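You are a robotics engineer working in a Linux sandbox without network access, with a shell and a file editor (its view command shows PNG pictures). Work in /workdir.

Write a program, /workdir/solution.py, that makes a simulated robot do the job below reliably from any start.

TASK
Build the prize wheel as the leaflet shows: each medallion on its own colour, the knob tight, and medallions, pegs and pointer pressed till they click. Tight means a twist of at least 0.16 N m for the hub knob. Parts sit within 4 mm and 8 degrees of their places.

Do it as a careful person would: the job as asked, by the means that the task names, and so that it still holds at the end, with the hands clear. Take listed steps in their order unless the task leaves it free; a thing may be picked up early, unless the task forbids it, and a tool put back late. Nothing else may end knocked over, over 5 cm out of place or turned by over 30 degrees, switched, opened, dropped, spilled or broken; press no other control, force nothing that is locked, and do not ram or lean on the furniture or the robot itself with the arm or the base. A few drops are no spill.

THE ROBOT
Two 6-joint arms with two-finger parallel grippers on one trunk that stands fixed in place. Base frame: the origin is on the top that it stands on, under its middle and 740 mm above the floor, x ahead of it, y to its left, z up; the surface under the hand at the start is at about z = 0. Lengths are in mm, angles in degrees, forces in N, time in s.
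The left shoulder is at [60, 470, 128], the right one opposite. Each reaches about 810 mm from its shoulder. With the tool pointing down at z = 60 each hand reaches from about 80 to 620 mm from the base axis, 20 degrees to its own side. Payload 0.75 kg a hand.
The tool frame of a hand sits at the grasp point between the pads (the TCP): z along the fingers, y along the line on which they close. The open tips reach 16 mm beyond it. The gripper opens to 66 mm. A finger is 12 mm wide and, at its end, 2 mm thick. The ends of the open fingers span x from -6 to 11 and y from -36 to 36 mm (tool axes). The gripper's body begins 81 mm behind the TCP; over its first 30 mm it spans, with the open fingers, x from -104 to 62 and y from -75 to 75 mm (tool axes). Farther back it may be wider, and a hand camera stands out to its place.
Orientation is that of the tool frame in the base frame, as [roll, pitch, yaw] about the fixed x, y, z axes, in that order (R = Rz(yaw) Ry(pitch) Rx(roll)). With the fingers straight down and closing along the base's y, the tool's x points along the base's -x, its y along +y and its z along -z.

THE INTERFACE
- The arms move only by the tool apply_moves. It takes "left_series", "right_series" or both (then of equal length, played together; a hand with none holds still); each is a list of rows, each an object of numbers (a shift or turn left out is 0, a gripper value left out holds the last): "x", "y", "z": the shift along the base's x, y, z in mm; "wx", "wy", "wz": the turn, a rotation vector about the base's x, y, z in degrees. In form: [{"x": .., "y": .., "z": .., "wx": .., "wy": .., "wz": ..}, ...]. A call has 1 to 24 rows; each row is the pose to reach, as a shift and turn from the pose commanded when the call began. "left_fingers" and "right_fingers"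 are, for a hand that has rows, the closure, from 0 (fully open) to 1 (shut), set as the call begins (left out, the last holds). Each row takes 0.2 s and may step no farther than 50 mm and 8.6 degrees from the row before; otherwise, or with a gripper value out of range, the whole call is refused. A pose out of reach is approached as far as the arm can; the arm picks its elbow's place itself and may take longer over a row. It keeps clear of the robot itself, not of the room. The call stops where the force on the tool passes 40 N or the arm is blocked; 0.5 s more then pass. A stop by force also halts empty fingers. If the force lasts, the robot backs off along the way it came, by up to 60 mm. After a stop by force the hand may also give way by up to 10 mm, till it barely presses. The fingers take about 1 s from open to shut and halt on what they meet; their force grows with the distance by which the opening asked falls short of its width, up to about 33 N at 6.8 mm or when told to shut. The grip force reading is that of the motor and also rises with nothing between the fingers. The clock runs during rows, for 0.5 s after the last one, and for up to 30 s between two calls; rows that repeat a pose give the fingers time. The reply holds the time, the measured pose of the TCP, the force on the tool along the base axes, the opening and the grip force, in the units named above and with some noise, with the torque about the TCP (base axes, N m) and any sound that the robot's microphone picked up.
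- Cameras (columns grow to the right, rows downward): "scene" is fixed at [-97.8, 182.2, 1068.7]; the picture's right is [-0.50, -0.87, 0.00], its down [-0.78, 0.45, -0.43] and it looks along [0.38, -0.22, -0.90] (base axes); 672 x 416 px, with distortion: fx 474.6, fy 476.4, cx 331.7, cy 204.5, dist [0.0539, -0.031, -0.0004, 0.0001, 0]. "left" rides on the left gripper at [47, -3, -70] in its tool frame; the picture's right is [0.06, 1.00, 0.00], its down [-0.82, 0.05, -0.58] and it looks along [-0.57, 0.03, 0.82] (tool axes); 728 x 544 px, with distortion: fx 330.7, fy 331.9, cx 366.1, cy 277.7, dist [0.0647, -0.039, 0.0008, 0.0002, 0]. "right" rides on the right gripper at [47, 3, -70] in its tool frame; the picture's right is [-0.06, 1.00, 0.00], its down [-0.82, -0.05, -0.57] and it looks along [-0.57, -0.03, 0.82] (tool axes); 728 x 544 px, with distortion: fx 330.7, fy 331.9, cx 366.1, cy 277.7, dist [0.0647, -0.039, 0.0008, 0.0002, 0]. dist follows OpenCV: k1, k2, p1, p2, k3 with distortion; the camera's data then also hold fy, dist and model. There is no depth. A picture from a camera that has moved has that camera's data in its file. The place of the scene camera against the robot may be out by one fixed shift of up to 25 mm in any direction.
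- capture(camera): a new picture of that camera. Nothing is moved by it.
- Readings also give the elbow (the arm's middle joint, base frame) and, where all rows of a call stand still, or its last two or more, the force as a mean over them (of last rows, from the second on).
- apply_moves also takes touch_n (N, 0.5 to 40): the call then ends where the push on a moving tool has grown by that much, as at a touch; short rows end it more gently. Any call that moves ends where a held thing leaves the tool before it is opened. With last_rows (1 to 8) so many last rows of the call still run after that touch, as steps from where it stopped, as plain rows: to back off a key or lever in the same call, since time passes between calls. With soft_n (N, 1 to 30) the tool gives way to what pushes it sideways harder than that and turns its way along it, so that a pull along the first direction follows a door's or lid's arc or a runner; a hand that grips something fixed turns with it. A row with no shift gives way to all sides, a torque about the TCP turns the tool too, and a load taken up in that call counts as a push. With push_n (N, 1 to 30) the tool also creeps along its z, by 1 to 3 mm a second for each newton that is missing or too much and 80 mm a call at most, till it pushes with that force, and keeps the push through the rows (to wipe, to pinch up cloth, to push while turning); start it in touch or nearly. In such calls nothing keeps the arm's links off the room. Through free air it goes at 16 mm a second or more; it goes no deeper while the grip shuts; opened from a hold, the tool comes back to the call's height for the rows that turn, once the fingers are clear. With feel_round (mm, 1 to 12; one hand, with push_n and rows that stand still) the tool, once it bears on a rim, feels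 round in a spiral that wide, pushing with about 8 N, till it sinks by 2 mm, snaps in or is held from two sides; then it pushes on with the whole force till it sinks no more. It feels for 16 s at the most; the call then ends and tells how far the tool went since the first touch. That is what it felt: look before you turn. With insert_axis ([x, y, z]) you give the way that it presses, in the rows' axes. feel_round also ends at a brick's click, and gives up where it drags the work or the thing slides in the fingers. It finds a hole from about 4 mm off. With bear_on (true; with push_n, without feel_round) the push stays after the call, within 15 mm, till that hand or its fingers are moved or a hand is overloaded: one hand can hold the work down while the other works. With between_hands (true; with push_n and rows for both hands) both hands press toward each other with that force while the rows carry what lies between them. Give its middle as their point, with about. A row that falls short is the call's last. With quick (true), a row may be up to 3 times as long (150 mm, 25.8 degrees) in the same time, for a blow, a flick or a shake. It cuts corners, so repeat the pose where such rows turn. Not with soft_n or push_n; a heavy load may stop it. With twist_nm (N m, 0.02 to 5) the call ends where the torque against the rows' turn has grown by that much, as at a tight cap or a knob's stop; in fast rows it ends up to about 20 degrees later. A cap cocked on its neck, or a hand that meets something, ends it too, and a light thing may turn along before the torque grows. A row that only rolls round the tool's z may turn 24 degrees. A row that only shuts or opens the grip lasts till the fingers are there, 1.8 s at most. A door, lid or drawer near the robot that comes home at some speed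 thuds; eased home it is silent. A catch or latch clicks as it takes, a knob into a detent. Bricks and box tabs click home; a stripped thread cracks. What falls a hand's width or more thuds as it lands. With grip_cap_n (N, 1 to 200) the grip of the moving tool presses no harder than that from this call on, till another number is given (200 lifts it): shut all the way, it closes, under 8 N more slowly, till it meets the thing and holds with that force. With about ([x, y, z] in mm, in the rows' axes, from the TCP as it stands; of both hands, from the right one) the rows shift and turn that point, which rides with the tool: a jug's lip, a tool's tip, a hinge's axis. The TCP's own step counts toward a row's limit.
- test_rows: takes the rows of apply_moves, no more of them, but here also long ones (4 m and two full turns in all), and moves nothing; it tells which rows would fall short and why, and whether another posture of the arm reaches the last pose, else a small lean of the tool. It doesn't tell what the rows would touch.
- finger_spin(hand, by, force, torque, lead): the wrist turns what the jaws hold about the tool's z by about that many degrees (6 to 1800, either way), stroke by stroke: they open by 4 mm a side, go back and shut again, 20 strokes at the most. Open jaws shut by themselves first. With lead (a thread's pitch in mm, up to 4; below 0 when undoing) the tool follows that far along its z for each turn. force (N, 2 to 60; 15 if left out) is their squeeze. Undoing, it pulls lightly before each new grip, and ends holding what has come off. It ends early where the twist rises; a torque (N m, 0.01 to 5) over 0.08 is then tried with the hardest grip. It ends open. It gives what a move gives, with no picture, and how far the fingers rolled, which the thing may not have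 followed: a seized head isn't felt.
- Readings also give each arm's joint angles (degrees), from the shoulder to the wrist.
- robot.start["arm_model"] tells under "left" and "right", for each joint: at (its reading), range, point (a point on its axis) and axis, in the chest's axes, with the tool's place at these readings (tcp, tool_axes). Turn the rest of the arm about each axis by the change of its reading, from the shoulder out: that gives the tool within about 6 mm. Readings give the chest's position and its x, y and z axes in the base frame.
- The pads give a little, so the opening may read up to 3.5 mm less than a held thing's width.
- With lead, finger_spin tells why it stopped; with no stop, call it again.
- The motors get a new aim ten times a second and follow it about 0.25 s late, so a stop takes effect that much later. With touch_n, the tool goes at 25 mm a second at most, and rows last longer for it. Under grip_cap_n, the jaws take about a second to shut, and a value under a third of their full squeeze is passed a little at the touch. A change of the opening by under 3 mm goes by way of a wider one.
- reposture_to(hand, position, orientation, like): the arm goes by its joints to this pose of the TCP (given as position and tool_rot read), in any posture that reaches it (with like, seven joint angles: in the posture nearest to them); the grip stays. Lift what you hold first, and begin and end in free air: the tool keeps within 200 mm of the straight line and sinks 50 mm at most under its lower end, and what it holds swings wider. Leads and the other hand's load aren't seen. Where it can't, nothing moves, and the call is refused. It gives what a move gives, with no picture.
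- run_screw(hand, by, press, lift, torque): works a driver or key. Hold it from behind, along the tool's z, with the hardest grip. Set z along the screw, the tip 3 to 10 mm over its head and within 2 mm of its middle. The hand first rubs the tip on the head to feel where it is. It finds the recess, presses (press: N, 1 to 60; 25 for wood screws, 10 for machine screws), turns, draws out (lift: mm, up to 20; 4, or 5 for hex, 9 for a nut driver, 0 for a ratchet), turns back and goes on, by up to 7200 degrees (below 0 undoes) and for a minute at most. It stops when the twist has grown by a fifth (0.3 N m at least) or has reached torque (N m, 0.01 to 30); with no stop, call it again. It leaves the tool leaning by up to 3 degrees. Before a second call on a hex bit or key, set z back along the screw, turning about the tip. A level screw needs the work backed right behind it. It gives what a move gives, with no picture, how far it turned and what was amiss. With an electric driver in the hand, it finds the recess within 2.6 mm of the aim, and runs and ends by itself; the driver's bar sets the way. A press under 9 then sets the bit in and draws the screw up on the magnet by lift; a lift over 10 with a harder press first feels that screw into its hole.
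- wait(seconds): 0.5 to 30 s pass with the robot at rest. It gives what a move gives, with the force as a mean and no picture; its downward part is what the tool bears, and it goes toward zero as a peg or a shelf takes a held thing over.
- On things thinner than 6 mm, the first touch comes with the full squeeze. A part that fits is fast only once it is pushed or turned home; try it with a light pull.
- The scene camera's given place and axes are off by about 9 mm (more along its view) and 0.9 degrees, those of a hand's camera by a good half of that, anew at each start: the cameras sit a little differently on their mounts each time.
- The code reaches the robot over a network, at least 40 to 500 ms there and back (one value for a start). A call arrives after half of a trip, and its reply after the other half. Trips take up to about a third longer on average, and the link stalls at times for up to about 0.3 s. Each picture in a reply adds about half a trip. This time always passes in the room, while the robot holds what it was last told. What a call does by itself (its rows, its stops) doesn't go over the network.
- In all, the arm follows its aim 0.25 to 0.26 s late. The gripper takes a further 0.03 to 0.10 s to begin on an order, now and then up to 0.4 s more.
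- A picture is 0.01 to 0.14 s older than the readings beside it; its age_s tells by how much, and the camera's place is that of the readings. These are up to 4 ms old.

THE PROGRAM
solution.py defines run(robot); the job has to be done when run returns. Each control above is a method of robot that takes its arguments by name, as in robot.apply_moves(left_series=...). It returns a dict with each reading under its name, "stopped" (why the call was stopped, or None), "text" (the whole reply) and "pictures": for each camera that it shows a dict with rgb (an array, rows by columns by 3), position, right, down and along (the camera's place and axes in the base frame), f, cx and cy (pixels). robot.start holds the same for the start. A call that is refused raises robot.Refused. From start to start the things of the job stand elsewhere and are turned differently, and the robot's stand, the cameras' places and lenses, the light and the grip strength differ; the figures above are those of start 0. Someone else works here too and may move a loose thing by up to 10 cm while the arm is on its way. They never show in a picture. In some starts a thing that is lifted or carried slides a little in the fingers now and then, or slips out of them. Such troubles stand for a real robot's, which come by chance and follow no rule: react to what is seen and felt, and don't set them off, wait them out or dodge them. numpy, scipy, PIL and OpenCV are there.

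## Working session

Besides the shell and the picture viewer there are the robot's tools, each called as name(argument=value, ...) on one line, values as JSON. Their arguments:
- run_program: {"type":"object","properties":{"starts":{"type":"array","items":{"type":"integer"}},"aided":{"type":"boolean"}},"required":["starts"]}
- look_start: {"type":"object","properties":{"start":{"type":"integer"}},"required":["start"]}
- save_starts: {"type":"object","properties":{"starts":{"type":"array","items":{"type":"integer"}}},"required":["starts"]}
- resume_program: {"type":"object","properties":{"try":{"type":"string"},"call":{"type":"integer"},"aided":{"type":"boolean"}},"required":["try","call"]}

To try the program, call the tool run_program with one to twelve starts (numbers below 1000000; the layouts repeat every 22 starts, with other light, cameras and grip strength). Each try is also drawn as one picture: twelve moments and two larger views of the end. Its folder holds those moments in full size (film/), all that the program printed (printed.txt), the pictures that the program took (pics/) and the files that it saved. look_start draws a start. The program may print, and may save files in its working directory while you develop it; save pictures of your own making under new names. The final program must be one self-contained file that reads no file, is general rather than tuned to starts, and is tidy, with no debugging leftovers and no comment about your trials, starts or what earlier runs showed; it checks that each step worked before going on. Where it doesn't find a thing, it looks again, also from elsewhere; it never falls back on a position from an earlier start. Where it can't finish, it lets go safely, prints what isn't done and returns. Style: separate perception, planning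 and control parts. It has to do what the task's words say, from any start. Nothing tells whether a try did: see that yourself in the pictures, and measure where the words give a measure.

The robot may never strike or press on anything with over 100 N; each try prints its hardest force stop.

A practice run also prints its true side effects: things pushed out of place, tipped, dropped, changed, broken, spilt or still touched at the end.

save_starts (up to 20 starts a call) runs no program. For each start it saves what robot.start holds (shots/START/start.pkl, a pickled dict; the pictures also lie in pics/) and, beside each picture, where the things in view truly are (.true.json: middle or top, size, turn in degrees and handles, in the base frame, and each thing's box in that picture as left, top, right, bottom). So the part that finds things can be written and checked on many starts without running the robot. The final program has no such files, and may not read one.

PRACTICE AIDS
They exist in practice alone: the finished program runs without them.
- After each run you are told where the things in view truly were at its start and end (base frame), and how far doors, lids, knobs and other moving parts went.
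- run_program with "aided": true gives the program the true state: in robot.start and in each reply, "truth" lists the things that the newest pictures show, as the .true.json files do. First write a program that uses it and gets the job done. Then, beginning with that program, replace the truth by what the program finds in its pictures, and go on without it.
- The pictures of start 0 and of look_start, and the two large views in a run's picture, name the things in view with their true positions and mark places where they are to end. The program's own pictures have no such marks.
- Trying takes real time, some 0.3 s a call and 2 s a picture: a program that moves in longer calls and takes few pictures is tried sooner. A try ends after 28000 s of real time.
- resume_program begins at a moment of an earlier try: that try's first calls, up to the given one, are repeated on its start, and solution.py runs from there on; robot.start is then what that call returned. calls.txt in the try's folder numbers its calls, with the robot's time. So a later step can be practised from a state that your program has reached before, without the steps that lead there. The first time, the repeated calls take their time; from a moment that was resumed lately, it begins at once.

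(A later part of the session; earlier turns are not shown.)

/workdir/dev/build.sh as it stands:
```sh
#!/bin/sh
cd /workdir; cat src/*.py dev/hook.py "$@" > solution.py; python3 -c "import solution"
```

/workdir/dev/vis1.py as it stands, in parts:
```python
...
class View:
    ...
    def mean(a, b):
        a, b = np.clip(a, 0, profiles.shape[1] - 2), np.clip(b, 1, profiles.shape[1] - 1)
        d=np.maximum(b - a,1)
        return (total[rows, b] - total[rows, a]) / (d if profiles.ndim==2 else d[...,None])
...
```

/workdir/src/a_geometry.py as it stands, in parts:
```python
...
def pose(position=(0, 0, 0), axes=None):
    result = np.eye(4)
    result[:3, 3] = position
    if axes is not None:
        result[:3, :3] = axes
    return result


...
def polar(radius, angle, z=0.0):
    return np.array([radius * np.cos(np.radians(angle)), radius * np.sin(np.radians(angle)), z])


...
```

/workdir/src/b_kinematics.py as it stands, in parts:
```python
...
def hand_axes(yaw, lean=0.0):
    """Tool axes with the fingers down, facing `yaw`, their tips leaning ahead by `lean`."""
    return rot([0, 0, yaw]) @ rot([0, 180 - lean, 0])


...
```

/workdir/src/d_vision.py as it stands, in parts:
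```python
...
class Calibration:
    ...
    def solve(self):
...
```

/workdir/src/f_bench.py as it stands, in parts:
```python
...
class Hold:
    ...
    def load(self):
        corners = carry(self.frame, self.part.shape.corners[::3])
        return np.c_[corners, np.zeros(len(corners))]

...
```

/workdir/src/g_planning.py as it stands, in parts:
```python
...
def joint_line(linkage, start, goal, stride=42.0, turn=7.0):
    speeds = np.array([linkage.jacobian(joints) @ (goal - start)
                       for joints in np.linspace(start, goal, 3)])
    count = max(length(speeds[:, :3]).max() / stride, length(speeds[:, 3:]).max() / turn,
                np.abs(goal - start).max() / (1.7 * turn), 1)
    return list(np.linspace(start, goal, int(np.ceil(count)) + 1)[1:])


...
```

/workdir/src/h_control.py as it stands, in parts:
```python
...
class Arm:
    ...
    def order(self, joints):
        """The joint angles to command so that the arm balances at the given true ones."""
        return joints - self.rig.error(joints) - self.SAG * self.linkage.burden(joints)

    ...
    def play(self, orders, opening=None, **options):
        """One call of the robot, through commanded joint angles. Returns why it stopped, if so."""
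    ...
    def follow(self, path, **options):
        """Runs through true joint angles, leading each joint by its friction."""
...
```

```bash
cd /workdir && cat src/d_vision.py
```

```text
# =============================================================================================
# Perception, first part: pictures, and fitting shapes to them.
# =============================================================================================

def tone(rgb):
    """Redness, blueness and brightness, as logarithms, so that light and cast are offsets."""
    logs = np.log(np.asarray(rgb, np.float32) + 10)
    return logs @ np.array([[1, 0, .15], [-1, -1, .15], [0, 1, .15]], np.float32)


def sample(image, pixels, method=cv2.INTER_LINEAR):
    if not pixels.size:
        return np.zeros(pixels.shape[:-1] + image.shape[2:], image.dtype)
    places = np.clip(pixels, -9, 9999).astype(np.float32).reshape(-1, pixels.shape[-2], 2)
    return cv2.remap(image, places, None, method).reshape(pixels.shape[:-1] + image.shape[2:])


class View:
    """A picture freed of distortion, with the pose of its camera."""

    def __init__(self, picture):
        self.focal = np.array([picture["f"], picture.get("fy", picture["f"])])
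        self.centre = np.array([picture["cx"], picture["cy"]])
        matrix = np.r_[np.c_[np.diag(self.focal), self.centre], [[0, 0, 1]]]
        rows, columns = picture["rgb"].shape[:2]
        u, v = cv2.initUndistortRectifyMap(matrix, np.array(picture.get("dist", np.zeros(5))),
                                           None, matrix, (columns, rows), cv2.CV_32FC1)
        self.rgb = cv2.remap(picture["rgb"], u, v, cv2.INTER_CUBIC, None, cv2.BORDER_REPLICATE)
        self.clear = ((u > 2) & (v > 2) & (u < columns - 3) & (v < rows - 3)).astype(np.uint8)
        axes = np.array([picture["right"], picture["down"], picture["along"]]).T
        self.pose = pose(picture["position"], Rotation.from_matrix(axes).as_matrix())
        self.rig = self.joints = None

    @property
    def eye(self):
        return self.pose[:3, 3]

    def project(self, points, camera=None):
        local = carry(inverse(self.pose if camera is None else camera), points)
        return local[..., :2] / np.maximum(local[..., 2:], 1) * self.focal + self.centre

    def shows(self, pixels):
        inside = np.clip(pixels, 0, np.array(self.clear.shape[::-1]) - 1)
        u, v = np.moveaxis(np.round(inside).astype(int), -1, 0)
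        return (self.clear[v, u] > 0) & np.all(inside == pixels, -1)

    def hide(self, outline, margin):
        corners = [np.clip(self.project(outline), -9000, 9000).astype(np.int32)]
        cv2.fillPoly(self.clear, corners, 0)
        cv2.polylines(self.clear, corners, True, 0, 2 * margin)

    def colour(self, points):
        pixels = self.project(points)
        seen = sample(self.rgb, pixels)[self.shows(pixels)]
        return np.median(seen, 0) if len(seen) else np.zeros(3)

    @cached_property
    def wood(self):
        """The tone of the table, which serves as white balance."""
        tones = tone(self.rgb[::4, ::4][self.clear[::4, ::4] > 0])
        red, blue, bright = tones.T
        woody = tones[(red + blue < -.04) & (blue < -.15) & (red > 0) & (bright > 2)]
        return np.median(np.vstack([woody, np.tile([.22, -.36, 2.3], (100, 1))]), 0)

    @cached_property
    def labels(self):
        """For each pixel, 1 + the index of the nearest of TONES; 0 where nothing is seen."""
        tones = tone(cv2.blur(self.rgb, (3, 3))) - np.float32(self.wood)
        misfits = [np.square(tones - np.float32(known)) @ np.float32([1, 1, .5])
                   for known, _ in TONES.values()]
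        return (np.argmin(misfits, 0) + 1).astype(np.uint8) * self.clear

    @cached_property
    def likeness(self):
        """For each colour, a picture of how surely the pixels have it, from 0 to 255."""
        tones, odds = tone(cv2.GaussianBlur(self.rgb, (3, 3), .7)) - np.float32(self.wood), []
        for known, scatter in np.float32(list(TONES.values())):
            misfit = 1 + np.square(tones - known) @ (scatter ** -2 / 6)
            odds.append(1 / (np.square(np.square(misfit)) * scatter.prod()))
        rivals = sum(odds[:3]) + sum(odds[3:]) / 4
        return {name: np.uint8(255 * odd / (.75 * odd + rivals))
                for name, odd in list(zip(TONES, odds))[3:]}

    def across(self, points, along, out):
        """Pixels of edge points, outward normals there, and pixels per mm along those."""
        pixels = self.project(points)
        normals = unit(self.project(points + .1 * along) - pixels)[:, ::-1] * [1, -1]
        scale = 10 * np.sum((self.project(points + .1 * out) - pixels) * normals, 1)
        return pixels, normals * np.where(scale < 0, -1, 1)[:, None], np.abs(scale)


def search(view, shape, frame, covariance):
    """The pose, within an uncertainty, at which a shape's colours agree best with a picture."""
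    chance = np.random.default_rng(0)
    points = np.vstack([spots for spots, _ in shape.patches])
    expected = [list(TONES).index(name) + 1 for spots, name in shape.patches for _ in spots]
    root, best = np.linalg.cholesky(covariance), np.zeros((1, 6))
    for count, spread in ((3000, 1.2), (800, .4), (600, .25), (600, .15), (600, .08), (600, .04)):
        tries = np.vstack([best, chance.choice(best, count) + chance.normal(0, spread, (count, 6))])
        nudges = tries @ root.T
        turns = Rotation.from_rotvec(nudges[:, 3:], degrees=True).as_matrix()
        moved = points @ turns.transpose(0, 2, 1) + nudges[:, None, :3]
        found = sample(view.labels, view.project(carry(frame, moved)), cv2.INTER_NEAREST)
        scores = np.sum(found == expected, 1) / (np.sum(found > 0, 1) + 8)
        scores -= .002 * np.sum(tries ** 2, 1)
        best = tries[np.argsort(-scores)[:20]]
    return frame @ nudge(root @ best[0]), scores.max()


def step(profiles, window):
    """At each place of each profile, the mean after it less the mean before it."""
    total = np.cumsum(profiles, 1)
    rows, places = np.ogrid[:profiles.shape[0], :profiles.shape[1]]
    window = np.reshape(window, (-1, 1))
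    at = [total[rows, np.clip(places + shift, 0, profiles.shape[1] - 1)]
          for shift in (window, 0, -1, -1 - window)]
    return ((at[0] - at[1] - at[2] + at[3]).T / window.T).T


def evidence(view, frame, edges, reach):
    """How much each half pixel across each edge point looks like that edge, from 0 to 1."""
    axes = frame[:3, :3].T
    pixels, normals, scale = view.across(carry(frame, edges.points), edges.along @ axes,
                                         edges.out @ axes)
    steps = np.arange(-2 * reach - 17, 2 * reach + 18) / 2
    places = pixels[:, None] + normals[:, None] * steps[:, None]
    beside = normals[:, None, ::-1] * [1, -1]
    profiles = np.mean([sample(view.rgb, places + beside * d) for d in (-1, 0, 1)], 0)
    wide = np.clip(scale * edges.width * 2, 3, 16).astype(int)
    if edges.paint is None:
        sharp = 200 * length(step(tone(profiles), 2))
        fitting = np.minimum(length(step(tone(profiles), 4)) / .2, 1)
    elif isinstance(edges.paint, str):
        sharp = np.maximum(step(profiles[..., :2].mean(-1), 2), 0)
        fitting = np.clip(step(np.log(profiles[..., :2].mean(-1) + 10), 4) / .35, 0, 1)
    else:
        sharp = length(step(profiles, 2))
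        foreign = np.minimum(length(tone(profiles) - tone(edges.paint)[:, None]) / .3, 1)
        fitting = np.maximum(step(foreign, wide), 0)
    strength = (fitting * sharp / (maximum_filter(sharp, (1, 7)) + 8)) ** 2
    hidden = maximum_filter(~view.shows(places), (1, 7))
    return pixels, normals, np.where(hidden, 0, strength)[:, 17:-17]


@dataclass
class Fit:
    """A fitted pose, what the picture alone tells about it, and how many edge points agree."""
    frame: np.ndarray
    information: np.ndarray
    matched: float
    share: float


def align(view, shape, guess, covariance, reaches, begin=None):
    """Draws a shape's edges to those in a picture, looking ever less far (pixels) for them."""
    frame, prior = guess if begin is None else begin, np.linalg.inv(covariance)
    for reach in reaches:
        edges = shape.edges(view, frame)
        pixels, normals, strength = evidence(view, frame, edges, reach)
        jacobian = np.array([np.sum((view.project(carry(frame @ nudge(d), edges.points)) - pixels)
                                    * normals, 1) * 100 for d in np.eye(6) / 100]).T
        steps, change = np.arange(-2 * reach, 2 * reach + 1) / 2, np.zeros(6)
        pull = prior @ offset(frame, guess)
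        for spread in np.repeat([.6, .4, .28], 4) * reach:
            likely = strength * np.exp(-.5 * ((steps - (jacobian @ change)[:, None]) / spread) ** 2)
            mass = likely.sum(1)
            trust, aim = mass / (mass + .3), likely @ steps / (mass + 1e-9)
            weighted = jacobian.T * trust / (1 + spread) ** 2
            change = np.linalg.solve(weighted @ jacobian + prior, weighted @ aim + pull)
        frame = frame @ nudge(change)
    return Fit(frame, weighted @ jacobian, trust.sum(), trust.sum() / (view.shows(pixels).sum() + 5))


def variances(*deviations):
    return np.diag(np.square(np.hstack(deviations)).astype(float))


def in_sight(view, shape, frame):
    """How many of a shape's edge points lie in a picture."""
    return view.shows(view.project(carry(frame, shape.edges(view, frame).points))).sum()


def recognise(view, shape, guess, covariance):
    """The fit of a large thing near a guess, found by its colours if need be; else None."""
    if in_sight(view, shape, guess) < 60:
        return None
    fits = [align(view, shape, guess, covariance, (8, 4, 3))]
    doubt = np.sqrt(np.trace(covariance[:3, :3]) + 3 * np.trace(covariance[3:, 3:]))
    if doubt > 5 or fits[0].share < .4:
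        begin = search(view, shape, guess, covariance + variances(3, 3, 2, .5, .5, .5))[0]
        fits += [align(view, shape, guess, 4 * covariance, reaches, begin)
                 for reaches in ((16, 8, 4, 3), (6, 4, 3))]
    fit = max(fits, key=lambda fit: fit.matched)
    trace("sight", shape, guess, fit, doubt)  # DEV
    return fit if fit.share > .3 and fit.matched > 30 else None


@dataclass
class Estimate:
    """A pose, the covariance of a nudge of it, and the share of edges that last bore it out."""
    frame: np.ndarray
    covariance: np.ndarray
    share: float = 0.0

    def at(self, place):
        """The estimate of a frame that is fixed to this one."""
        lever = transfer(np.eye(4), place)
        return Estimate(self.frame @ place, lever @ self.covariance @ lever.T, self.share)

    def loosened(self, centre, *deviations):
        """With further doubt, given as a nudge of another frame."""
        lever = transfer(centre, self.frame)
        return replace(self, covariance=self.covariance + lever @ variances(*deviations) @ lever.T)

    def updated(self, fit):
        information = np.linalg.inv(self.covariance) + fit.information
        return Estimate(fit.frame, np.linalg.inv(information), fit.share)

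    def refined(self, view, shape, count=6):
        """With what a picture tells about a small shape, fitted from several first guesses."""
        root = np.linalg.cholesky(self.covariance)
        tries = np.vstack([np.zeros(6), np.random.default_rng(0).normal(0, 1, (count - 1, 6))])
        fits = [align(view, shape, self.frame, self.covariance, (7, 4, 3, 2),
                      self.frame @ nudge(root @ draw)) for draw in tries]
        return self.updated(max(fits, key=lambda fit: fit.matched - np.sum(
            np.linalg.solve(root, offset(self.frame, fit.frame)) ** 2) / 2))


# =============================================================================================
# Perception, second part: where the cameras and the large things truly are.
# =============================================================================================

WOBBLE = (.4, .4, .4, .1, .1, .1)  # how far a calibrated camera's pose errs from picture to picture


class SceneRig:
    """The fixed camera. Its unknowns are a nudge of its given pose."""

    def __init__(self, view):
        self.given = view.pose
        self.values, self.deviations = np.zeros(6), np.array([15, 15, 20, .8, .8, .8])

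    def camera(self, joints):
        return self.given @ nudge(self.values)

    def sensitivity(self, joints):
        return np.eye(6)


class HandRig:
    """An arm with its camera. Unknown are each joint's offset and give, and the camera's seat."""

    def __init__(self, linkage, mount):
        self.linkage, self.given = linkage, mount
        self.values = np.zeros(18)
        self.deviations = np.array([2.5, 1, 1, 4, 2, 2.5,
                                    .01, .3, .3, .3, .3, .01,
                                    4, 4, 8, .5, .5, .5])

    @property
    def mount(self):
        return self.given @ nudge(self.values[12:])

    def error(self, joints):
        """The true joint angles less their readings."""
        return self.values[:6] + self.values[6:12] * self.linkage.burden(joints)

    def camera(self, joints):
        """The camera's pose at these readings; without readings, its pose on the tool."""
        if joints is None:
            return self.mount
        return self.linkage.tool(joints + self.error(joints)) @ self.mount

    def sensitivity(self, joints):
        """The nudge of the camera for a unit change of each unknown."""
        if joints is None:
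            return np.eye(18)[12:]
        motion = transfer(np.eye(4), self.mount) @ self.linkage.jacobian(joints + self.values[:6])
        return np.hstack([motion, motion * self.linkage.burden(joints), np.eye(6)])


class Landmark:
    """A thing of known shape. Its unknowns are a nudge of a first guess at its pose."""

    def __init__(self, shape, guess, deviations):
        self.shape, self.guess = shape, guess
        self.values, self.deviations = np.zeros(6), np.array(deviations, float)

    @property
    def frame(self):
        return self.guess @ nudge(self.values)


class Calibration:
    """Finds the unknowns of rigs and landmarks that best explain all sightings."""

    def __init__(self):
        self.slots, self.sightings = {}, []
        self.covariance = np.zeros((0, 0))

    def add(self, unknown):
        first = len(self.covariance)
        self.slots[unknown] = slice(first, first + len(unknown.values))
        self.covariance = block_diag(self.covariance, variances(unknown.deviations))
        return unknown

    def begin(self, view):
        """Finds the large things in the scene camera's picture, and returns them as landmarks."""
        self.add(view.rig)
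        marks = []
        for shape, at, yaw, turn in ((BASE, (320, 50, 0), -90, 10),
                                     (PARTS_TRAY, (320, -250, 0), -90, 10),
                                     (WHEEL, (320, 330, 4), -90, 70), (WHEEL_TRAY, None, 0, 25),
                                     (LEAFLET, (500, 50, 0), 0, 5)):
            spread, at = (80, at) if at else (8, marks[-1].frame[:3, 3] * [1, 1, 0])
            frame, _ = search(view, shape, level(at, yaw), variances(spread, spread, .01, .01, .01, turn))
            marks.append(self.add(Landmark(shape, level([*frame[:2, 3], at[2]], heading(frame[:, 0])),
                                           [30, 30, .2, .03, .03, 6])))
            self.sight(view, marks[-1])
        return marks

    def predict(self, rig, joints, landmark):
        """The landmark's pose in the camera's frame, and its nudge for each unknown."""
        relative = inverse(rig.camera(joints)) @ landmark.frame
        jacobian = np.zeros((6, len(self.covariance)))
        jacobian[:, self.slots[landmark]] = np.eye(6)
        jacobian[:, self.slots[rig]] = -transfer(np.eye(4), relative) @ rig.sensitivity(joints)
        return relative, jacobian

    def note(self, view, joints, landmark, fit, wobble):
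        relative = inverse(view.pose) @ fit.frame
        information = np.linalg.solve(np.eye(6) + fit.information @ wobble, fit.information)
        self.sightings.append((view.rig, joints, landmark, relative, information))
        self.solve()
        view.pose = view.rig.camera(view.joints)

    def sight(self, view, landmark):
        """Looks for a landmark about where it should be, and learns from it if it is there."""
        relative, jacobian = self.predict(view.rig, view.joints, landmark)
        lever = transfer(np.eye(4), relative)
        wobble = lever @ variances(WOBBLE) @ lever.T
        covariance = jacobian @ self.covariance @ jacobian.T + 4 * wobble
        fit = recognise(view, landmark.shape, landmark.frame, covariance)
        if fit:
            self.note(view, view.joints, landmark, fit, wobble)
        return fit

    def sight_fingers(self, view, opening):
        """Learns how the camera sits on the hand from the fingers in its picture."""
        rig = view.rig
        lever = transfer(rig.mount, np.eye(4))
        covariance = lever @ variances(1.5 * rig.deviations[12:]) @ lever.T
        guess = view.pose @ inverse(rig.given)
        fit = max((align(view, Fingers(opening), guess, covariance, (50, 24, 12, 6, 3),
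                         shifted(guess, view.pose[:3, 2] * depth))
                   for depth in (-18, -9, 0, 9, 18)), key=lambda fit: fit.matched)
        trace("fingers", view, fit)  # DEV
        if fit.share > .55:
            tool = self.add(Landmark(None, np.eye(4), [.2, .2, .2, .1, .1, .1]))
            self.note(view, None, tool, fit, np.zeros((6, 6)))
        return fit.share > .55

    def solve(self):
        prior = np.hstack([unknown.deviations for unknown in self.slots]) ** -2.0
        for stage in range(4):
            normal = np.diag(prior)
            pull = -prior * np.hstack([unknown.values for unknown in self.slots])
            for rig, joints, landmark, seen, information in self.sightings:
                relative, jacobian = self.predict(rig, joints, landmark)
                miss = offset(relative, seen)
                weight = 1 / (1 + miss @ information @ miss / 15) if stage else 1
                normal += weight * jacobian.T @ information @ jacobian
                pull += weight * jacobian.T @ information @ miss
            self.covariance = np.linalg.inv(normal)
            for unknown, slot in self.slots.items():
                unknown.values = unknown.values + self.covariance[slot] @ pull
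```

```bash
cd /workdir && cat src/c_shapes.py; cat dev/env.py dev/pv.py
```

```text
# =============================================================================================
# Shapes: what the kit's pieces and the robot's fingers look like.
# =============================================================================================

# For each colour its tone (see `tone`) less that of the table's wood, and how far it scatters.
TONES = {"wood": [(0, 0, -.02), (.07, .09, .11)], "grey": [(-.2, .37, -.21), (.07, .07, .1)],
         "brown": [(.11, .15, -.22), (.08, .08, .1)], "brass": [(.08, -.36, -.26), (.16, .22, .22)],
         "red": [(.9, .23, -.25), (.2, .12, .17)], "yellow": [(-.09, -.55, -.02), (.09, .27, .12)],
         "green": [(-.77, -.11, -.25), (.2, .12, .17)], "blue": [(-.54, .9, -.2), (.15, .15, .17)],
         "white": [(-.18, .31, .12), (.09, .08, .12)], "black": [(-.08, .25, -.52), (.09, .13, .15)]}
SECTORS = ["red", "yellow", "green", "blue", "white", "black"]

WIDE_OPEN = 66.0
PAD, TIP = 3.3, 16.0  # tool x of the middle of the fingers, tool z of their ends
GRIP = np.array([PAD, 0, TIP - 5])  # the point of the tool at which parts are pinched
REST = np.array([0.0, -30, 112, 0, 98, 0])  # a folded posture with the hand high

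AXLE_AT, POST_AT = pose([-20, 0, 22]), pose([102, 0, 22])  # on the base


def slab(half_x, half_y, corner, *heights):
    """Corner points of a plate with rounded corners."""
    arcs = spokes(32) @ rot([0, 0, 1e-3])
    ring = arcs * corner + np.sign(arcs) * [half_x - corner, half_y - corner, 0]
    return np.vstack([ring * [1, side, 1] + UP * z for z in heights for side in (1, -1)])


def silhouette(corners, eye, toward, count):
    """Points along the outline of a convex solid, with directions along it and out of it."""
    local = (corners - eye) @ rot(swing(UP, toward))
    flat = (local[:, :2] / local[:, 2:]).astype(np.float32)
    ring = corners[cv2.convexHull(flat, returnPoints=False)[:, 0]]
    sides = np.roll(ring, -1, 0) - ring
    ends = np.cumsum(length(sides))
    places = (np.arange(count) + 0.5) * ends[-1] / count
    index = np.searchsorted(ends, places)
    along = unit(sides)[index]
    points = (ring + sides)[index] + along * (places - ends[index])[:, None]
    out = unit(np.cross(along, points - eye))
    return points, along, out * np.sign(np.sum(out * (points - corners.mean(0)), 1))[:, None]


@dataclass
class Block:
    """An obstacle: a box with rounded corners that stands on its frame."""
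    frame: np.ndarray
    half_x: float
    half_y: float
    height: float
    corner: float = 0.0


def drum(at, radius, height):
    return Block(pose(at), radius, radius, height, radius)


@dataclass
class Edges:
    """Points on a shape's edges. Inside lies `paint`: colours, "darker", or None for any change."""
    points: np.ndarray
    along: np.ndarray
    out: np.ndarray
    width: np.ndarray = 3.0
    paint: np.ndarray = None


class Plate:
    """A flat thing that is darker than the table: the base or a tray."""

    def __init__(self, half_x, half_y, corner, floor, rim, colour, fittings=()):
        self.size, self.floor = np.array([half_x, half_y, rim]), floor
        self.corners = slab(half_x, half_y, corner, 1, rim)
        square = spokes(32) / np.abs(spokes(32)).max(1, keepdims=True)
        self.patches = [(square * (self.size + margin) + UP * rim * share, name)
                        for margin, share, name in [(-60, 1, colour), (-28, 1, colour),
                                                    (-8, 1, colour), (10, .5, "wood"),
                                                    (22, .5, "wood")]]
        self.blocks = [Block(np.eye(4), half_x, half_y, floor, corner), *fittings]
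        for side in (1, -1) if rim > floor else ():
            self.blocks += [Block(pose([side * (half_x - 2), 0, 0]), 3, half_y, rim + 1, 3),
                            Block(pose([0, side * (half_y - 2), 0]), half_x, 3, rim + 1, 3)]

    def edges(self, view, frame):
        outline = silhouette(self.corners, carry(inverse(frame), view.eye), UP, 200)
        return Edges(*outline, paint="darker")


class Leaflet:
    """The leaflet on its stand. Its frame lies at the middle of its foot; it leans back along x."""

    HALF_WIDTH, HEIGHT, LEAN = 210, 300, 30

    def __init__(self):
        self.slope = rot([0, self.LEAN - 90, 0])
        self.corners = grid((0, self.HEIGHT), (-self.HALF_WIDTH, self.HALF_WIDTH)) @ self.slope.T
        middle = pose(axes=self.slope) @ pose([self.HEIGHT / 2, 0, -150])
        self.blocks = [Block(middle, self.HEIGHT / 2, self.HALF_WIDTH, 150)]
        across = np.linspace(-1, 1, 15) * (self.HALF_WIDTH - 9)
        margins = np.vstack([grid([9, 20], across), grid(range(30, 300, 30), across[[0, -1]])])
        around = np.vstack([grid([-10, -25], across), grid([5], across[[0, -1]] * 1.15)])
        self.patches = [(margins @ self.slope.T, "white"), (around, "wood")]

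    def edges(self, view, frame):
        outline = silhouette(self.corners, carry(inverse(frame), view.eye), self.slope[:, 2], 200)
        return Edges(*outline, paint=view.colour(carry(frame, self.patches[0][0]))[None])


class Fingers:
    """The outline of both fingers as the hand's camera sees it, in the tool frame."""

    OUTLINE = np.array([[18.4, 150, -34], [18.4, 24.3, -34], [14.7, 15.7, -15], [8.67, 1.53, 16],
                        [8.67, 0, 16], [-1.27, -.05, 16], [-19.96, 5.14, -35.2], [-36.5, 9.8, -80],
                        [-36.5, 200, -80]])

    def __init__(self, opening):
        self.sides = [(self.OUTLINE + [0, opening / 2, 0]) * [1, side, 1] for side in (1, -1)]

    def edges(self, view, frame):
        rows = []
        for corners, side in zip(self.sides, (1, -1)):
            for first, count, out in ((2, 20, side), (4, 12, -side), (5, 20, -side)):
                run = corners[first + 1] - corners[first]
                rows += [(corners[first] + share * run, unit(run), (0, out, 0))
                         for share in np.linspace(.08, .92, count)]
        return Edges(*np.array(rows).transpose(1, 0, 2))


class Kind:
    """A sort of small part: convex solids, each with its colour, that stand on the origin.

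    It is held by its first solid, at the height `pinch`. Creases are circles that show on it:
    radius, height, and slope of the normal there."""

    def __init__(self, name, pinch, solids, creases=()):
        self.name, self.pinch, self.solids, self.creases = name, pinch, solids, creases
        self.corners = np.vstack([corners for corners, _ in solids])
        self.radius, _, self.height = solids[0][0].max(0)
        self.blocks = []
        for corners, _ in solids:
            half = np.ptp(corners, axis=0) / 2
            self.blocks.append(Block(pose(corners.min(0) + half * [1, 1, 0]), *half[:2],
                                     2 * half[2], half[:2].min()))

    def outlines(self, eye, spacing):
        """For each solid, the edge points that lie on the outline of the whole."""
        cones = [silhouette(corners, eye, unit(corners.mean(0) - eye),
                            int(2 * length(np.ptp(corners, axis=0)) / spacing) + 6)
                 for corners, _ in self.solids]
        for cone in cones:
            rows = np.array(cone)
            for other in cones:
                if other is not cone:
                    rows = rows[:, np.max((rows[0] - eye) @ other[2].T, 1) > .05]
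            yield rows

    def edges(self, view, frame):
        eye = carry(inverse(frame), view.eye)
        rows = list(self.outlines(eye, 1))
        for radius, z, slope in self.creases:
            out = spokes(int(6 * radius))
            points, (aside, upward, _) = out * radius + UP * z, polar(1, slope)
            shown = np.sum(unit(eye - points) * (out * aside + UP * upward), 1) > .25
            rows.append(np.array([points, np.cross(UP, out), out])[:, shown])
        return Edges(*np.hstack(rows))


class Wheel(Kind):
    """The wheel with its painted face, rings and sockets. Its x axis runs through the red sector.

    `fitted` gives the top and the radius of each part on it, which hides what lies behind."""

    RADIUS, FACE, PAINTED = 92.0, 8.8, 90.0
    RING_AT, RING_INNER, RING_OUTER, RING_TOP = 55.0, 14.0, 16.5, 14.8
    SOCKET_AT, SOCKET_OUTER, SOCKET_TOP = 82.0, 7.0, 17.0
    HUB, HUB_TOP = 17.0, 32.0

    def __init__(self, fitted=()):
        spots = [(28, 0), (33, 14), (33, -14), (48, 24), (48, -24), (62, 23), (62, -23),
                 (73, 17), (73, -17), (81, 12), (81, -12), (83, 20), (83, -20)]
        self.patches = [(np.array([polar(r, 60 * k + a, self.FACE) for r, a in spots]), name)
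                        for k, name in enumerate(SECTORS)]
        self.rings = [polar(self.RING_AT, 60 * k, self.RING_TOP) for k in range(6)]
        self.sockets = [polar(self.SOCKET_AT, 60 * k + 30, self.SOCKET_TOP) for k in range(6)]
        self.uprights = [(UP * (self.HUB_TOP - 3), 18)] + [(s - 2 * UP, 8.5) for s in self.sockets]
        self.uprights += fitted
        drums = [(self.HUB, UP * self.HUB_TOP), (self.RADIUS, UP * self.FACE)]
        drums += [(self.RING_OUTER, top) for top in self.rings]
        drums += [(self.SOCKET_OUTER, top) for top in self.sockets]
        super().__init__("wheel", 17, [(lathe((radius, -top[2]), (radius, 0), at=top), "brass")
                                       for radius, top in drums])

    def outlines(self, eye):
        def circle(centre, radius, count, outward, side, width):
            out = spokes(count)
            points = centre + out * radius
            shown = np.sum((eye - points) * out, 1) * side >= 0
            return np.c_[points, np.cross(UP, out), out * outward, np.full(count, width)][shown]

        yield circle(UP * self.FACE, self.PAINTED, 120, 1, 0, 6)
        yield circle(UP * self.HUB_TOP, self.HUB - .5, 36, -1, -1, 4)
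        for k, side in itertools.product(range(6), (1, -1)):
            along, out = polar(1, 30 + 60 * k), polar(side, 120 + 60 * k)
            yield np.array([np.r_[along * r + UP * self.FACE - out / 2, along, out, 4]
                            for r in np.linspace(22, 72, 14)])
        for ring in self.rings:
            yield circle(ring, self.RING_OUTER, 28, -1, -1, 2)
            yield circle(ring, self.RING_INNER, 28, 1, 1, 2)

    def edges(self, view, frame):
        eye = carry(inverse(frame), view.eye)
        rows = np.vstack(list(self.outlines(eye)))
        for top, radius in self.uprights:
            sight, apart = eye - rows[:, :3], top - rows[:, :3]
            limit = np.clip(apart[:, 2] / sight[:, 2], 0, 1)
            share = np.sum((apart * sight)[:, :2], 1) / np.sum(sight[:, :2] ** 2, 1)
            passing = length((apart - sight * np.clip(share, 0, limit)[:, None])[:, :2])
            rows = rows[(passing > radius) | (limit == 0)]
        inside = rows[:, :3] - rows[:, 6:9] - eye
        beneath = eye + inside * (self.FACE - eye[2]) / inside[:, 2:]
        paints = np.array([view.colour(carry(frame, spots)) for spots, _ in self.patches])
        sector = np.round(heading(beneath.T) / 60).astype(int) % 6
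        return Edges(rows[:, :3], rows[:, 3:6], rows[:, 6:9], rows[:, 9], paints[sector])


def flat(outline, height):
    return np.array([(x, y * side, z) for x, y in outline for side in (1, -1) for z in (0, height)])


BEARING = Kind("bearing", 7, [(lathe((26.5, 0), (27.2, 1), (27.2, 11), (26.5, 12)), "white")],
               [(6.6, 12, 90)])
KNOB = Kind("knob", 7, [(lathe((15.6, 0), (16.2, 1), (16.2, 12), (13.5, 16), (7, 18)), "brass")],
            [(16.2, 12, 0)])
MEDALLIONS = [Kind(name + " medallion", 15, [(lathe((13.05, 6.9), (13.05, 19.9), (12.1, 21)), name),
                                            (lathe((12.7, 0), (13.4, 1.2), (13.4, 6.9)), name)],
                   [(13.05, 6.9, 0), (12.1, 21, 45)]) for name in SECTORS]
PEG = Kind("peg", 18, [(lathe((5.95, 8.7), (5.95, 26.7), (4.8, 30)), "brass"),
                      (lathe((1.6, 0), (2.7, 1.2), (2.7, 8.7)), "brass")], [(4.8, 30, 30)])
SPACER = Kind("spacer", 42, [(lathe((8.4, 0), (8.9, 1), (8.9, 57), (8.4, 58)), "black")],
              [(4.4, 58, 90)])
POINTER = Kind("pointer", 12, [(lathe((10, 0), (10, 16.7), (5, 19)), "brass"),
                              (flat([(9, 4.9), (26.3, 4.9)], 4.2), "red"),
                              (flat([(26.3, 11.9), (50.2, 0)], 4.2), "red")], [(10, 16.7, 0)])
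KINDS = [BEARING, KNOB, *MEDALLIONS, PEG, SPACER, POINTER]

AXLE = Kind("axle", 0, [(lathe((6, 0), (6, 41), (4, 43)), "grey"),
                        (lathe((4, 43), (4, 51), (3, 52)), "grey")])
POST = Kind("post", 0, [(lathe((4, 0), (4, 67), (2.5, 69)), "grey")])
SOCKET = Kind("socket", 0, [(lathe((7, 0), (7, 8)), "brass")], [(7, 8, 45), (3.7, 8, 90)])
WHEEL, LEAFLET = Wheel(), Leaflet()
BASE = Plate(125, 105, 16, 22, 21.5, "brown",
             [drum(AXLE_AT[:3, 3], 6, 52), drum(POST_AT[:3, 3], 4, 69)])
WHEEL_TRAY = Plate(109, 109, 8.5, 4, 12, "grey")
PARTS_TRAY = Plate(144, 114, 8.5, 4, 12, "grey",
                   [drum([x, -82, 0], 8, 12) for x in range(-115, 116, 46)]
                   + [drum([x, y, 0], 3, 9) for x, y in ((-110, 82), (16, 82), (94, 82), (87, 1))])
import os
os.environ['OMP_NUM_THREADS']=os.environ['OPENBLAS_NUM_THREADS']='1'
import glob,pickle,time,json,sys
for _f in sorted(glob.glob('/workdir/src/*.py')): exec(compile(open(_f).read(),_f,'exec'))
np.set_printoptions(suppress=True,precision=2,linewidth=200)
def dots(im,px,sc,col=(0,255,255),rad=1):
    for u in px:
        if abs(u).max()<2000: cv2.circle(im,tuple(np.round(((u+.5)*sc-.5)*8).astype(int).tolist()),int(8*rad),col,-1,cv2.LINE_AA,3)
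    return im
def draw(v,Ps,sc=1,im=None,col=(0,255,255),rad=1):
    if im is None: im=cv2.resize(v.rgb[:,:,::-1],None,fx=sc,fy=sc,interpolation=cv2.INTER_CUBIC if sc>1 else cv2.INTER_AREA)
    return dots(im,v.project(Ps),sc,col,rad)
def sheet(ims,cols,name='out/a.png'):
    ims=list(ims)
    while len(ims)%cols: ims.append(ims[0]*0)
    cv2.imwrite(name,np.vstack([np.hstack(ims[i:i+cols]) for i in range(0,len(ims),cols)]))
def trace(*a): pass
class Rec:
    def __init__(s,d):
        s.d=d; s.D=D=pickle.load(open(d+'/log.pkl','rb')); st=D['start']; s.marks=D['marks']; s.rigs={}
        for k,(g,v) in D['rigs'].items(): s.rigs[k]=HandRig(Linkage(st['arm_model'][k],st['chest position']),g); s.rigs[k].values[:len(v)]=v
        s.meta=D['views']; F=sorted([f for f in glob.glob(d+'/pics/*.png')],key=lambda f:int(os.path.basename(f).split('_')[0]))
        for m,f in zip(s.meta,F[-len(s.meta):] if len(F)>=len(s.meta) else F[3:]): m['file']=f
    def view(s,m,final=True):
        if not isinstance(m,dict): m=[x for x in s.meta if x['n']==m][0]
        v=View(dict(m['pic'],rgb=cv2.imread(m['file'])[:,:,::-1].copy())); v.m=m; raw=v.pose; v.pose=m['pose']; v.n=m['n']
        if m['side']:
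            v.rig=s.rigs[m['side']]; v.joints=m['joints']=v.rig.linkage.sharpen(m['joints'],raw@inverse(v.rig.given))
            if final: v.pose=v.rig.camera(v.joints)
            for o in Fingers(m['opening']).sides: v.hide(carry(v.pose@inverse(v.rig.mount),o),3)
        return v
    def truth(s):
        T=[]
        for m in s.meta:
            for t in m['truth'] or []:
                if not any(t['name']==u['name'] and length(np.subtract(t['centre'],u['centre']))<4 for u in T): T.append(t)
        return T
def kind_of(t):
    n=t['name']
    for k in KINDS:
        if n.endswith(k.name): return k
def frame_of(t,flip=False):
    k=kind_of(t); c=np.array(t['centre'],float)
    if k is POINTER: return level(c+polar(20,t['yaw'])-UP*9.5,t['yaw']+180)
    A=np.eye(3)
    if t['tilt']>45: A=rot([0,0,t['yaw']+90+180*flip])@rot([0,t['tilt'],0])
    return pose(c,A)@pose(-UP*k.height/2)
def crop(v,c,half,sc,*sets):
    u=v.project(np.array([c]))[0].round().astype(int); M=np.float32([[sc,0,(half-u[0]+.5)*sc-.5],[0,sc,(half-u[1]+.5)*sc-.5]])
    im=cv2.warpAffine(v.rgb[:,:,::-1],M,(int(2*half*sc),)*2,flags=cv2.INTER_CUBIC); im=np.uint8(255*(im/255.)**.75)
    for P,col in zip(sets,((255,255,0),(255,0,255),(0,255,0))): dots(im,v.project(P)-u+half,sc,col,.8)
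    return im[::-1,::-1].copy()
def label(im,s,y=12): cv2.putText(im,s,(3,y),0,.4,(0,255,255),1); return im
_R={}
def rec(n):
    if n not in _R: _R[n]=Rec(glob.glob('runs/%s*'%n)[0] if '_' not in n else 'runs/'+n)
    return _R[n]
SURV='005_start5 005_start21 006_start1 006_start2 006_start6 006_start9 006_start10 006_start12 006_start17 006_start19'.split()
exec(open('dev/env.py').read())
# pv.py cols scale run:n ...
ims=[]
for sp in sys.argv[3:]:
    d,n=sp.split(':'); v=rec(d).view(int(n)); s=float(sys.argv[2])
    im=cv2.resize(v.rgb[::-1,::-1,::-1],(int(728*s),int(544*s)),interpolation=cv2.INTER_AREA); ims.append(label(np.uint8(255*(im/255.)**.8),sp))
sheet(ims,int(sys.argv[1]))
```

```bash
cd /workdir && cat > dev/x6.py <<'E'
def main(job):
    R=job.arms[1]; ch=np.random.default_rng(0); out=[]; steps=[]
    alt=lambda a,b,n: np.r_[np.linspace(a,b,n)*(-1)**np.arange(n),0]
    M={'a':alt(2,1,6),'b':alt(3,1.5,6),'c':alt(3.2,1,12),'d':alt(4.5,.9,20),'e':np.repeat(alt(2.2,.8,8),2)[:-1]}
    S=np.array([1,1,-1,1,-1,1])
    for r in (400,615):
        q=R.linkage.solve(pose(R.linkage.shoulder*[1,1,0]+polar(r,35,120),hand_axes(35,20)))
        R.follow(joint_line(R.linkage,R.joints,q)); o=R.order(q)
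        for i in range(8):
            for k,m in M.items():
                s=ch.choice([-1,1],6); off=o+s*R.FRICTION*3.5
                R.play([(o+off)/2,off,off,o]+list(o+m[:,None]*R.FRICTION*S)[:20]); 
                if len(m)>20: R.play([o])
                out.append((r,k,s,R.readings-o))
        for s in (1,-1):
            d=s*S
            R.play([o,o-d,o-2*d,o-2*d])
            R.play([o+d*x for x in (-1,0,.5,1,1)]); seq=[(R.readings-o)*d]
            for i in range(12): R.play([R.command+.08*d]*2); seq.append((R.readings-o)*d)
            steps.append((r,s,np.array(seq)))
    pickle.dump((out,steps),open('d.pkl','wb'))
E
dev/build.sh dev/x6.py; ls HALT 2>/dev/null; df -h /workdir | tail -1; du -sh runs
```

```text
/dev/vda        252G  2.7G   79G   4% /
1.2G	runs
```

run_program(starts=[0,21,9], aided=true)

```text
start 0: the program ran to its end; ended at 434 s after 154 calls; force stops 0; side effects: none; picture: runs/031_start0/film.png
truly, at the start (base frame, mm): wheel base middle [358.0, 40.0, 45.0], turned -90.0 degrees; nylon bearing middle [386.0, -299.0, 10.0], turned 112.0 degrees; prize wheel middle [373.0, 316.0, 20.0], turned -60.0 degrees; long spacer middle [495.0, 57.0, 29.0], turned -103.0 degrees; red medallion middle [165.0, -375.0, 11.0], turned -103.0 degrees; yellow medallion middle [366.0, -188.0, 15.0], turned -4.0 degrees; green medallion middle [407.0, -472.0, 11.0], turned 142.0 degrees; blue medallion middle [275.0, -468.0, 11.0], turned 102.0 degrees; white medallion middle [347.0, -471.0, 11.0], turned -126.0 degrees; hub knob middle [156.0, -165.0, 9.0], turned -68.0 degrees; black medallion middle [190.0, -267.0, 11.0], turned 89.0 degrees; brass peg middle [500.0, 141.0, 15.0], turned -75.0 degrees; brass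 peg middle [189.0, -424.0, 15.0], turned -10.0 degrees; brass peg middle [152.0, -117.0, 15.0], turned 141.0 degrees; brass peg middle [448.0, -316.0, 19.0], turned 136.0 degrees; brass peg middle [516.0, -355.0, 15.0], turned -59.0 degrees
truly, at the end (base frame, mm): wheel base middle [358.0, 40.0, 45.0], turned -90.0 degrees; nylon bearing middle [386.0, -299.0, 10.0], turned 112.0 degrees; prize wheel middle [373.0, 316.0, 20.0], turned -60.0 degrees; long spacer middle [495.0, 57.0, 29.0], turned -103.0 degrees; red medallion middle [165.0, -375.0, 11.0], turned -103.0 degrees; yellow medallion middle [366.0, -188.0, 15.0], turned -4.0 degrees; blue medallion middle [275.0, -468.0, 11.0], turned 102.0 degrees; white medallion middle [347.0, -471.0, 11.0], turned -126.0 degrees; hub knob middle [156.0, -165.0, 9.0], turned -68.0 degrees; black medallion middle [190.0, -267.0, 11.0], turned 89.0 degrees; brass peg middle [500.0, 141.0, 15.0], turned -75.0 degrees; brass peg middle [189.0, -424.0, 15.0], turned -10.0 degrees; brass peg middle [152.0, -117.0, 15.0], turned 141.0 degrees; brass peg middle [448.0, -316.0, 19.0], turned 136.0 degrees; brass peg middle [516.0, -355.0, 15.0], turned -59.0 degrees; brass peg middle [332.0, -425.0, 15.0], turned 98.0 degrees
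DONE
calls 154 real 257 robot 257 cpu 1 mem 96

start 21: the program ran to its end; ended at 231 s after 78 calls; force stops 1, the hardest at 40 N; side effects: none; picture: runs/031_start21/film.png
truly, at the start (base frame, mm): wheel base middle [213.0, 81.0, 45.0], turned -89.0 degrees; nylon bearing middle [-25.0, -268.0, 6.0], turned -136.0 degrees; prize wheel middle [240.0, 354.0, 20.0], turned -74.0 degrees; long spacer middle [365.0, -35.0, 29.0], turned 92.0 degrees; red medallion middle [221.0, -230.0, 15.0], turned -99.0 degrees; yellow medallion middle [200.0, -278.0, 15.0], turned 141.0 degrees; green medallion middle [175.0, -204.0, 15.0], turned -112.0 degrees; blue medallion middle [59.0, -237.0, 11.0], turned 6.0 degrees; white medallion middle [359.0, -93.0, 11.0], turned -11.0 degrees; hub knob middle [371.0, -212.0, 9.0], turned -77.0 degrees; black medallion middle [182.0, -405.0, 11.0], turned 94.0 degrees; brass peg middle [183.0, -152.0, 19.0], turned 106.0 degrees; brass peg middle [357.0, -283.0, 15.0], turned 137.0 degrees; brass peg middle [107.0, -79.0, 19.0], turned 3.0 degrees; brass peg middle [172.0, -127.0, 19.0], turned -2.0 degrees; brass peg middle [36.0, -352.0, 15.0], turned 39.0 degrees
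truly, at the end (base frame, mm): wheel base middle [213.0, 81.0, 45.0], turned -89.0 degrees; nylon bearing middle [-25.0, -268.0, 6.0], turned -136.0 degrees; prize wheel middle [240.0, 354.0, 20.0], turned -74.0 degrees; long spacer middle [365.0, -35.0, 29.0], turned 92.0 degrees; red medallion middle [221.0, -230.0, 15.0], turned -99.0 degrees; yellow medallion middle [200.0, -278.0, 15.0], turned 141.0 degrees; green medallion middle [175.0, -204.0, 15.0], turned -112.0 degrees; blue medallion middle [59.0, -237.0, 11.0], turned 6.0 degrees; white medallion middle [359.0, -93.0, 11.0], turned -11.0 degrees; hub knob middle [371.0, -212.0, 9.0], turned -77.0 degrees; brass peg middle [183.0, -152.0, 19.0], turned 106.0 degrees; brass peg middle [357.0, -283.0, 15.0], turned 137.0 degrees; brass peg middle [107.0, -79.0, 19.0], turned 3.0 degrees; brass peg middle [172.0, -127.0, 19.0], turned -2.0 degrees; brass peg middle [36.0, -352.0, 15.0], turned 39.0 degrees; brass peg middle [353.0, -153.0, 15.0], turned 57.0 degrees
Traceback (most recent call last):
  File "solution.py", line 2162, in run
    main(job); print('DONE')
    ~~~~^^^^^
  File "solution.py", line 2176, in main
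    R.follow(joint_line(R.linkage,R.joints,q)); o=R.order(q)
    ~~~~~~~~^^^^^^^^^^^^^^^^^^^^^^^^^^^^^^^^^^
  File "solution.py", line 1592, in follow
    self.play(orders[first:first + 24], **options)
    ~~~~~~~~~^^^^^^^^^^^^^^^^^^^^^^^^^^^^^^^^^^^^^
  File "solution.py", line 1581, in play
    raise Setback(reply["stopped"])
<run_path>.Setback: stopped in row 8 (right hand): the force on the tool passed its limit at 40 N (the readings are from after the stop); the commanded pose is now the measured one

calls 78 real 149 robot 148 cpu 1 mem 96

start 9: the program ran to its end; ended at 428 s after 154 calls; force stops 0; side effects: none; picture: runs/031_start9/film.png
truly, at the start (base frame, mm): wheel base middle [358.0, 40.0, 45.0], turned -90.0 degrees; nylon bearing middle [525.0, -264.0, 6.0], turned -80.0 degrees; prize wheel middle [402.0, 326.0, 20.0], turned -65.0 degrees; long spacer middle [423.0, -185.0, 33.0], turned -31.0 degrees; red medallion middle [135.0, -229.0, 11.0], turned 104.0 degrees; yellow medallion middle [211.0, -148.0, 11.0], turned -112.0 degrees; green medallion middle [507.0, -172.0, 11.0], turned -48.0 degrees; blue medallion middle [342.0, -159.0, 15.0], turned -120.0 degrees; white medallion middle [507.0, -108.0, 11.0], turned -99.0 degrees; hub knob middle [206.0, -465.0, 9.0], turned -16.0 degrees; black medallion middle [380.0, -359.0, 15.0], turned 130.0 degrees; brass peg middle [321.0, -100.0, 7.0], turned 174.0 degrees; brass peg middle [516.0, -37.0, 15.0], turned -102.0 degrees; brass peg middle [524.0, -406.0, 15.0], turned 13.0 degrees; brass peg middle [513.0, -348.0, 15.0], turned -113.0 degrees; brass peg middle [373.0, -233.0, 19.0], turned 106.0 degrees
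truly, at the end (base frame, mm): wheel base middle [358.0, 40.0, 45.0], turned -90.0 degrees; nylon bearing middle [525.0, -264.0, 6.0], turned -80.0 degrees; prize wheel middle [402.0, 326.0, 20.0], turned -65.0 degrees; long spacer middle [423.0, -185.0, 33.0], turned -31.0 degrees; red medallion middle [135.0, -229.0, 11.0], turned 104.0 degrees; yellow medallion middle [211.0, -148.0, 11.0], turned -112.0 degrees; green medallion middle [507.0, -172.0, 11.0], turned -48.0 degrees; blue medallion middle [342.0, -159.0, 15.0], turned -120.0 degrees; white medallion middle [507.0, -108.0, 11.0], turned -99.0 degrees; hub knob middle [206.0, -465.0, 9.0], turned -16.0 degrees; black medallion middle [380.0, -359.0, 15.0], turned 130.0 degrees; brass peg middle [321.0, -100.0, 7.0], turned 174.0 degrees; brass peg middle [516.0, -37.0, 15.0], turned -102.0 degrees; brass peg middle [513.0, -348.0, 15.0], turned -113.0 degrees; brass peg middle [373.0, -233.0, 19.0], turned 106.0 degrees; brass peg middle [165.0, -275.0, 15.0], turned -13.0 degrees
DONE
calls 154 real 258 robot 257 cpu 1 mem 96
```

```bash
cd /workdir && cat > /tmp/a.py <<'E'
import pickle,numpy as np
np.set_printoptions(suppress=True,precision=2,linewidth=200)
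for s in (0,9):
    out,steps=pickle.load(open(f'runs/031_start{s}/d.pkl','rb'))
    for r in (400,615):
        for k in 'abcde':
            L=[o for o in out if o[0]==r and o[1]==k]; D=np.array([o[3] for o in L]); S=np.array([o[2] for o in L])
            print(s,r,k,'mean',D.mean(0),'sd',D.std(0),'corr',np.array([np.polyfit(S[:,j],D[:,j],1)[0] if S[:,j].std() else 0 for j in range(6)]))
    for r,sg,seq in steps:
        print(r,sg); print(seq[[0,1,2,3,5,8,12]].T[:3])
E
python3 /tmp/a.py
```

```text
0 400 a mean [ 0.11  1.11  0.47 -0.14  0.29  0.13] sd [0.07 0.09 0.08 0.12 0.1  0.15] corr [ 0.03  0.04  0.01 -0.02  0.04 -0.05]
0 400 b mean [ 0.1   1.05  0.47 -0.18  0.27  0.12] sd [0.05 0.06 0.08 0.14 0.09 0.17] corr [ 0.03 -0.03  0.04 -0.01  0.03 -0.08]
0 400 c mean [ 0.09  1.04  0.48 -0.12  0.3   0.06] sd [0.06 0.04 0.08 0.17 0.12 0.08] corr [ 0.03 -0.02 -0.05  0.    0.11 -0.  ]
0 400 d mean [ 0.03  0.99  0.54 -0.28  0.25  0.06] sd [0.09 0.06 0.07 0.17 0.05 0.22] corr [-0.05 -0.03 -0.04  0.09  0.02 -0.01]
0 400 e mean [ 0.09  0.98  0.52 -0.21  0.22  0.15] sd [0.07 0.07 0.1  0.21 0.12 0.2 ] corr [-0.    0.    0.06  0.04 -0.05 -0.09]
0 615 a mean [ 0.09  1.61  0.37 -0.24  0.4   0.15] sd [0.05 0.35 0.2  0.1  0.31 0.09] corr [ 0.01  0.35 -0.09 -0.07 -0.16 -0.01]
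0 615 b mean [ 0.09  1.91  0.33 -0.2   0.48  0.14] sd [0.05 0.2  0.3  0.08 0.21 0.13] corr [-0.03  0.   -0.02 -0.04 -0.06 -0.04]
0 615 c mean [ 0.07  1.65  0.53 -0.22  0.35  0.15] sd [0.03 0.07 0.21 0.08 0.21 0.06] corr [-0.   -0.02  0.02  0.05 -0.05  0.01]
0 615 d mean [ 0.03  1.54  0.73 -0.3   0.27  0.16] sd [0.03 0.11 0.25 0.09 0.16 0.06] corr [-0.02  0.04 -0.15  0.07  0.08  0.01]
0 615 e mean [ 0.02  1.67  0.34 -0.21  0.52  0.16] sd [0.04 0.11 0.28 0.09 0.21 0.1 ] corr [-0.02  0.05 -0.01 -0.04 -0.    0.01]
400 1
[[0.76 0.87 1.11 1.16 1.26 1.47 1.75]
 [1.58 1.55 1.67 1.83 1.93 2.19 2.53]
 [0.15 0.12 0.25 0.38 0.57 0.88 1.22]]
400 -1
[[ 0.7   0.89  0.95  0.97  1.27  1.33  1.62]
 [-0.58 -0.55 -0.29 -0.28 -0.16  0.11  0.43]
 [ 1.09  1.03  1.3   1.32  1.41  1.58  1.95]]
615 1
[[0.82 0.81 0.84 1.   1.2  1.49 1.71]
 [1.73 1.79 2.05 2.14 2.17 2.54 2.74]
 [0.15 0.24 0.57 0.78 0.72 1.27 1.43]]
615 -1
[[ 0.69  0.78  0.83  0.95  1.23  1.34  1.67]
 [-1.19 -1.08 -0.83 -0.73 -0.61 -0.51 -0.22]
 [ 1.38  1.62  1.93  2.13  1.95  1.95  2.3 ]]
9 400 a mean [ 0.18  1.28  0.38 -0.35  0.22  0.31] sd [0.05 0.14 0.13 0.13 0.13 0.19] corr [ 0.02  0.09 -0.03 -0.04 -0.05 -0.15]
9 400 b mean [ 0.15  1.17  0.48 -0.37  0.18  0.21] sd [0.06 0.1  0.12 0.09 0.13 0.13] corr [ 0.01 -0.09 -0.02  0.   -0.02  0.08]
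9 400 c mean [ 0.1   1.12  0.51 -0.23  0.13  0.27] sd [0.05 0.07 0.14 0.08 0.11 0.11] corr [ 0.01  0.01 -0.07  0.   -0.05  0.05]
9 400 d mean [ 0.01  1.1   0.5  -0.34  0.22  0.13] sd [0.09 0.07 0.1  0.16 0.1  0.21] corr [-0.02 -0.02  0.   -0.06 -0.02  0.01]
9 400 e mean [ 0.11  1.09  0.48 -0.22  0.18  0.25] sd [0.13 0.08 0.13 0.18 0.15 0.23] corr [0.01 0.04 0.03 0.11 0.   0.13]
9 615 a mean [ 0.13  1.84  0.2  -0.25  0.33  0.23] sd [0.09 0.42 0.46 0.06 0.35 0.07] corr [ 0.08  0.38  0.05  0.02 -0.05  0.01]
9 615 b mean [ 0.12  2.04  0.16 -0.23  0.6   0.13] sd [0.06 0.17 0.35 0.11 0.19 0.19] corr [ 0.03  0.    0.14 -0.09  0.03 -0.01]
9 615 c mean [ 0.07  1.79  0.3  -0.29  0.41  0.22] sd [0.09 0.21 0.33 0.03 0.21 0.06] corr [-0.01 -0.03  0.09  0.01 -0.01 -0.02]
9 615 d mean [ 0.03  1.67  0.4  -0.31  0.41  0.2 ] sd [0.08 0.17 0.44 0.17 0.3  0.11] corr [ 0.05 -0.03  0.21  0.12 -0.01 -0.01]
9 615 e mean [ 0.04  1.8   0.26 -0.25  0.39  0.15] sd [0.04 0.05 0.19 0.11 0.22 0.21] corr [-0.01 -0.    0.08  0.05 -0.04  0.15]
400 1
[[0.94 0.93 0.92 1.1  1.25 1.46 1.8 ]
 [1.64 1.78 1.88 1.92 1.96 2.28 2.7 ]
 [0.09 0.09 0.4  0.37 0.46 0.73 0.94]]
400 -1
[[ 0.64  0.75  1.01  1.    1.15  1.39  1.68]
 [-0.66 -0.42 -0.36 -0.36 -0.25 -0.1   0.24]
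 [ 1.01  1.17  1.32  1.32  1.4   1.55  1.72]]
615 1
[[0.81 0.92 1.02 1.15 1.25 1.53 1.68]
 [2.08 2.18 2.23 2.3  2.4  2.66 2.72]
 [0.62 0.81 0.72 0.81 0.91 1.2  0.85]]
615 -1
[[ 0.63  0.75  0.87  0.88  1.09  1.34  1.73]
 [-1.55 -1.34 -1.07 -0.98 -1.03 -0.96 -0.6 ]
 [ 0.9   1.16  1.56  1.69  1.44  1.46  1.85]]
```

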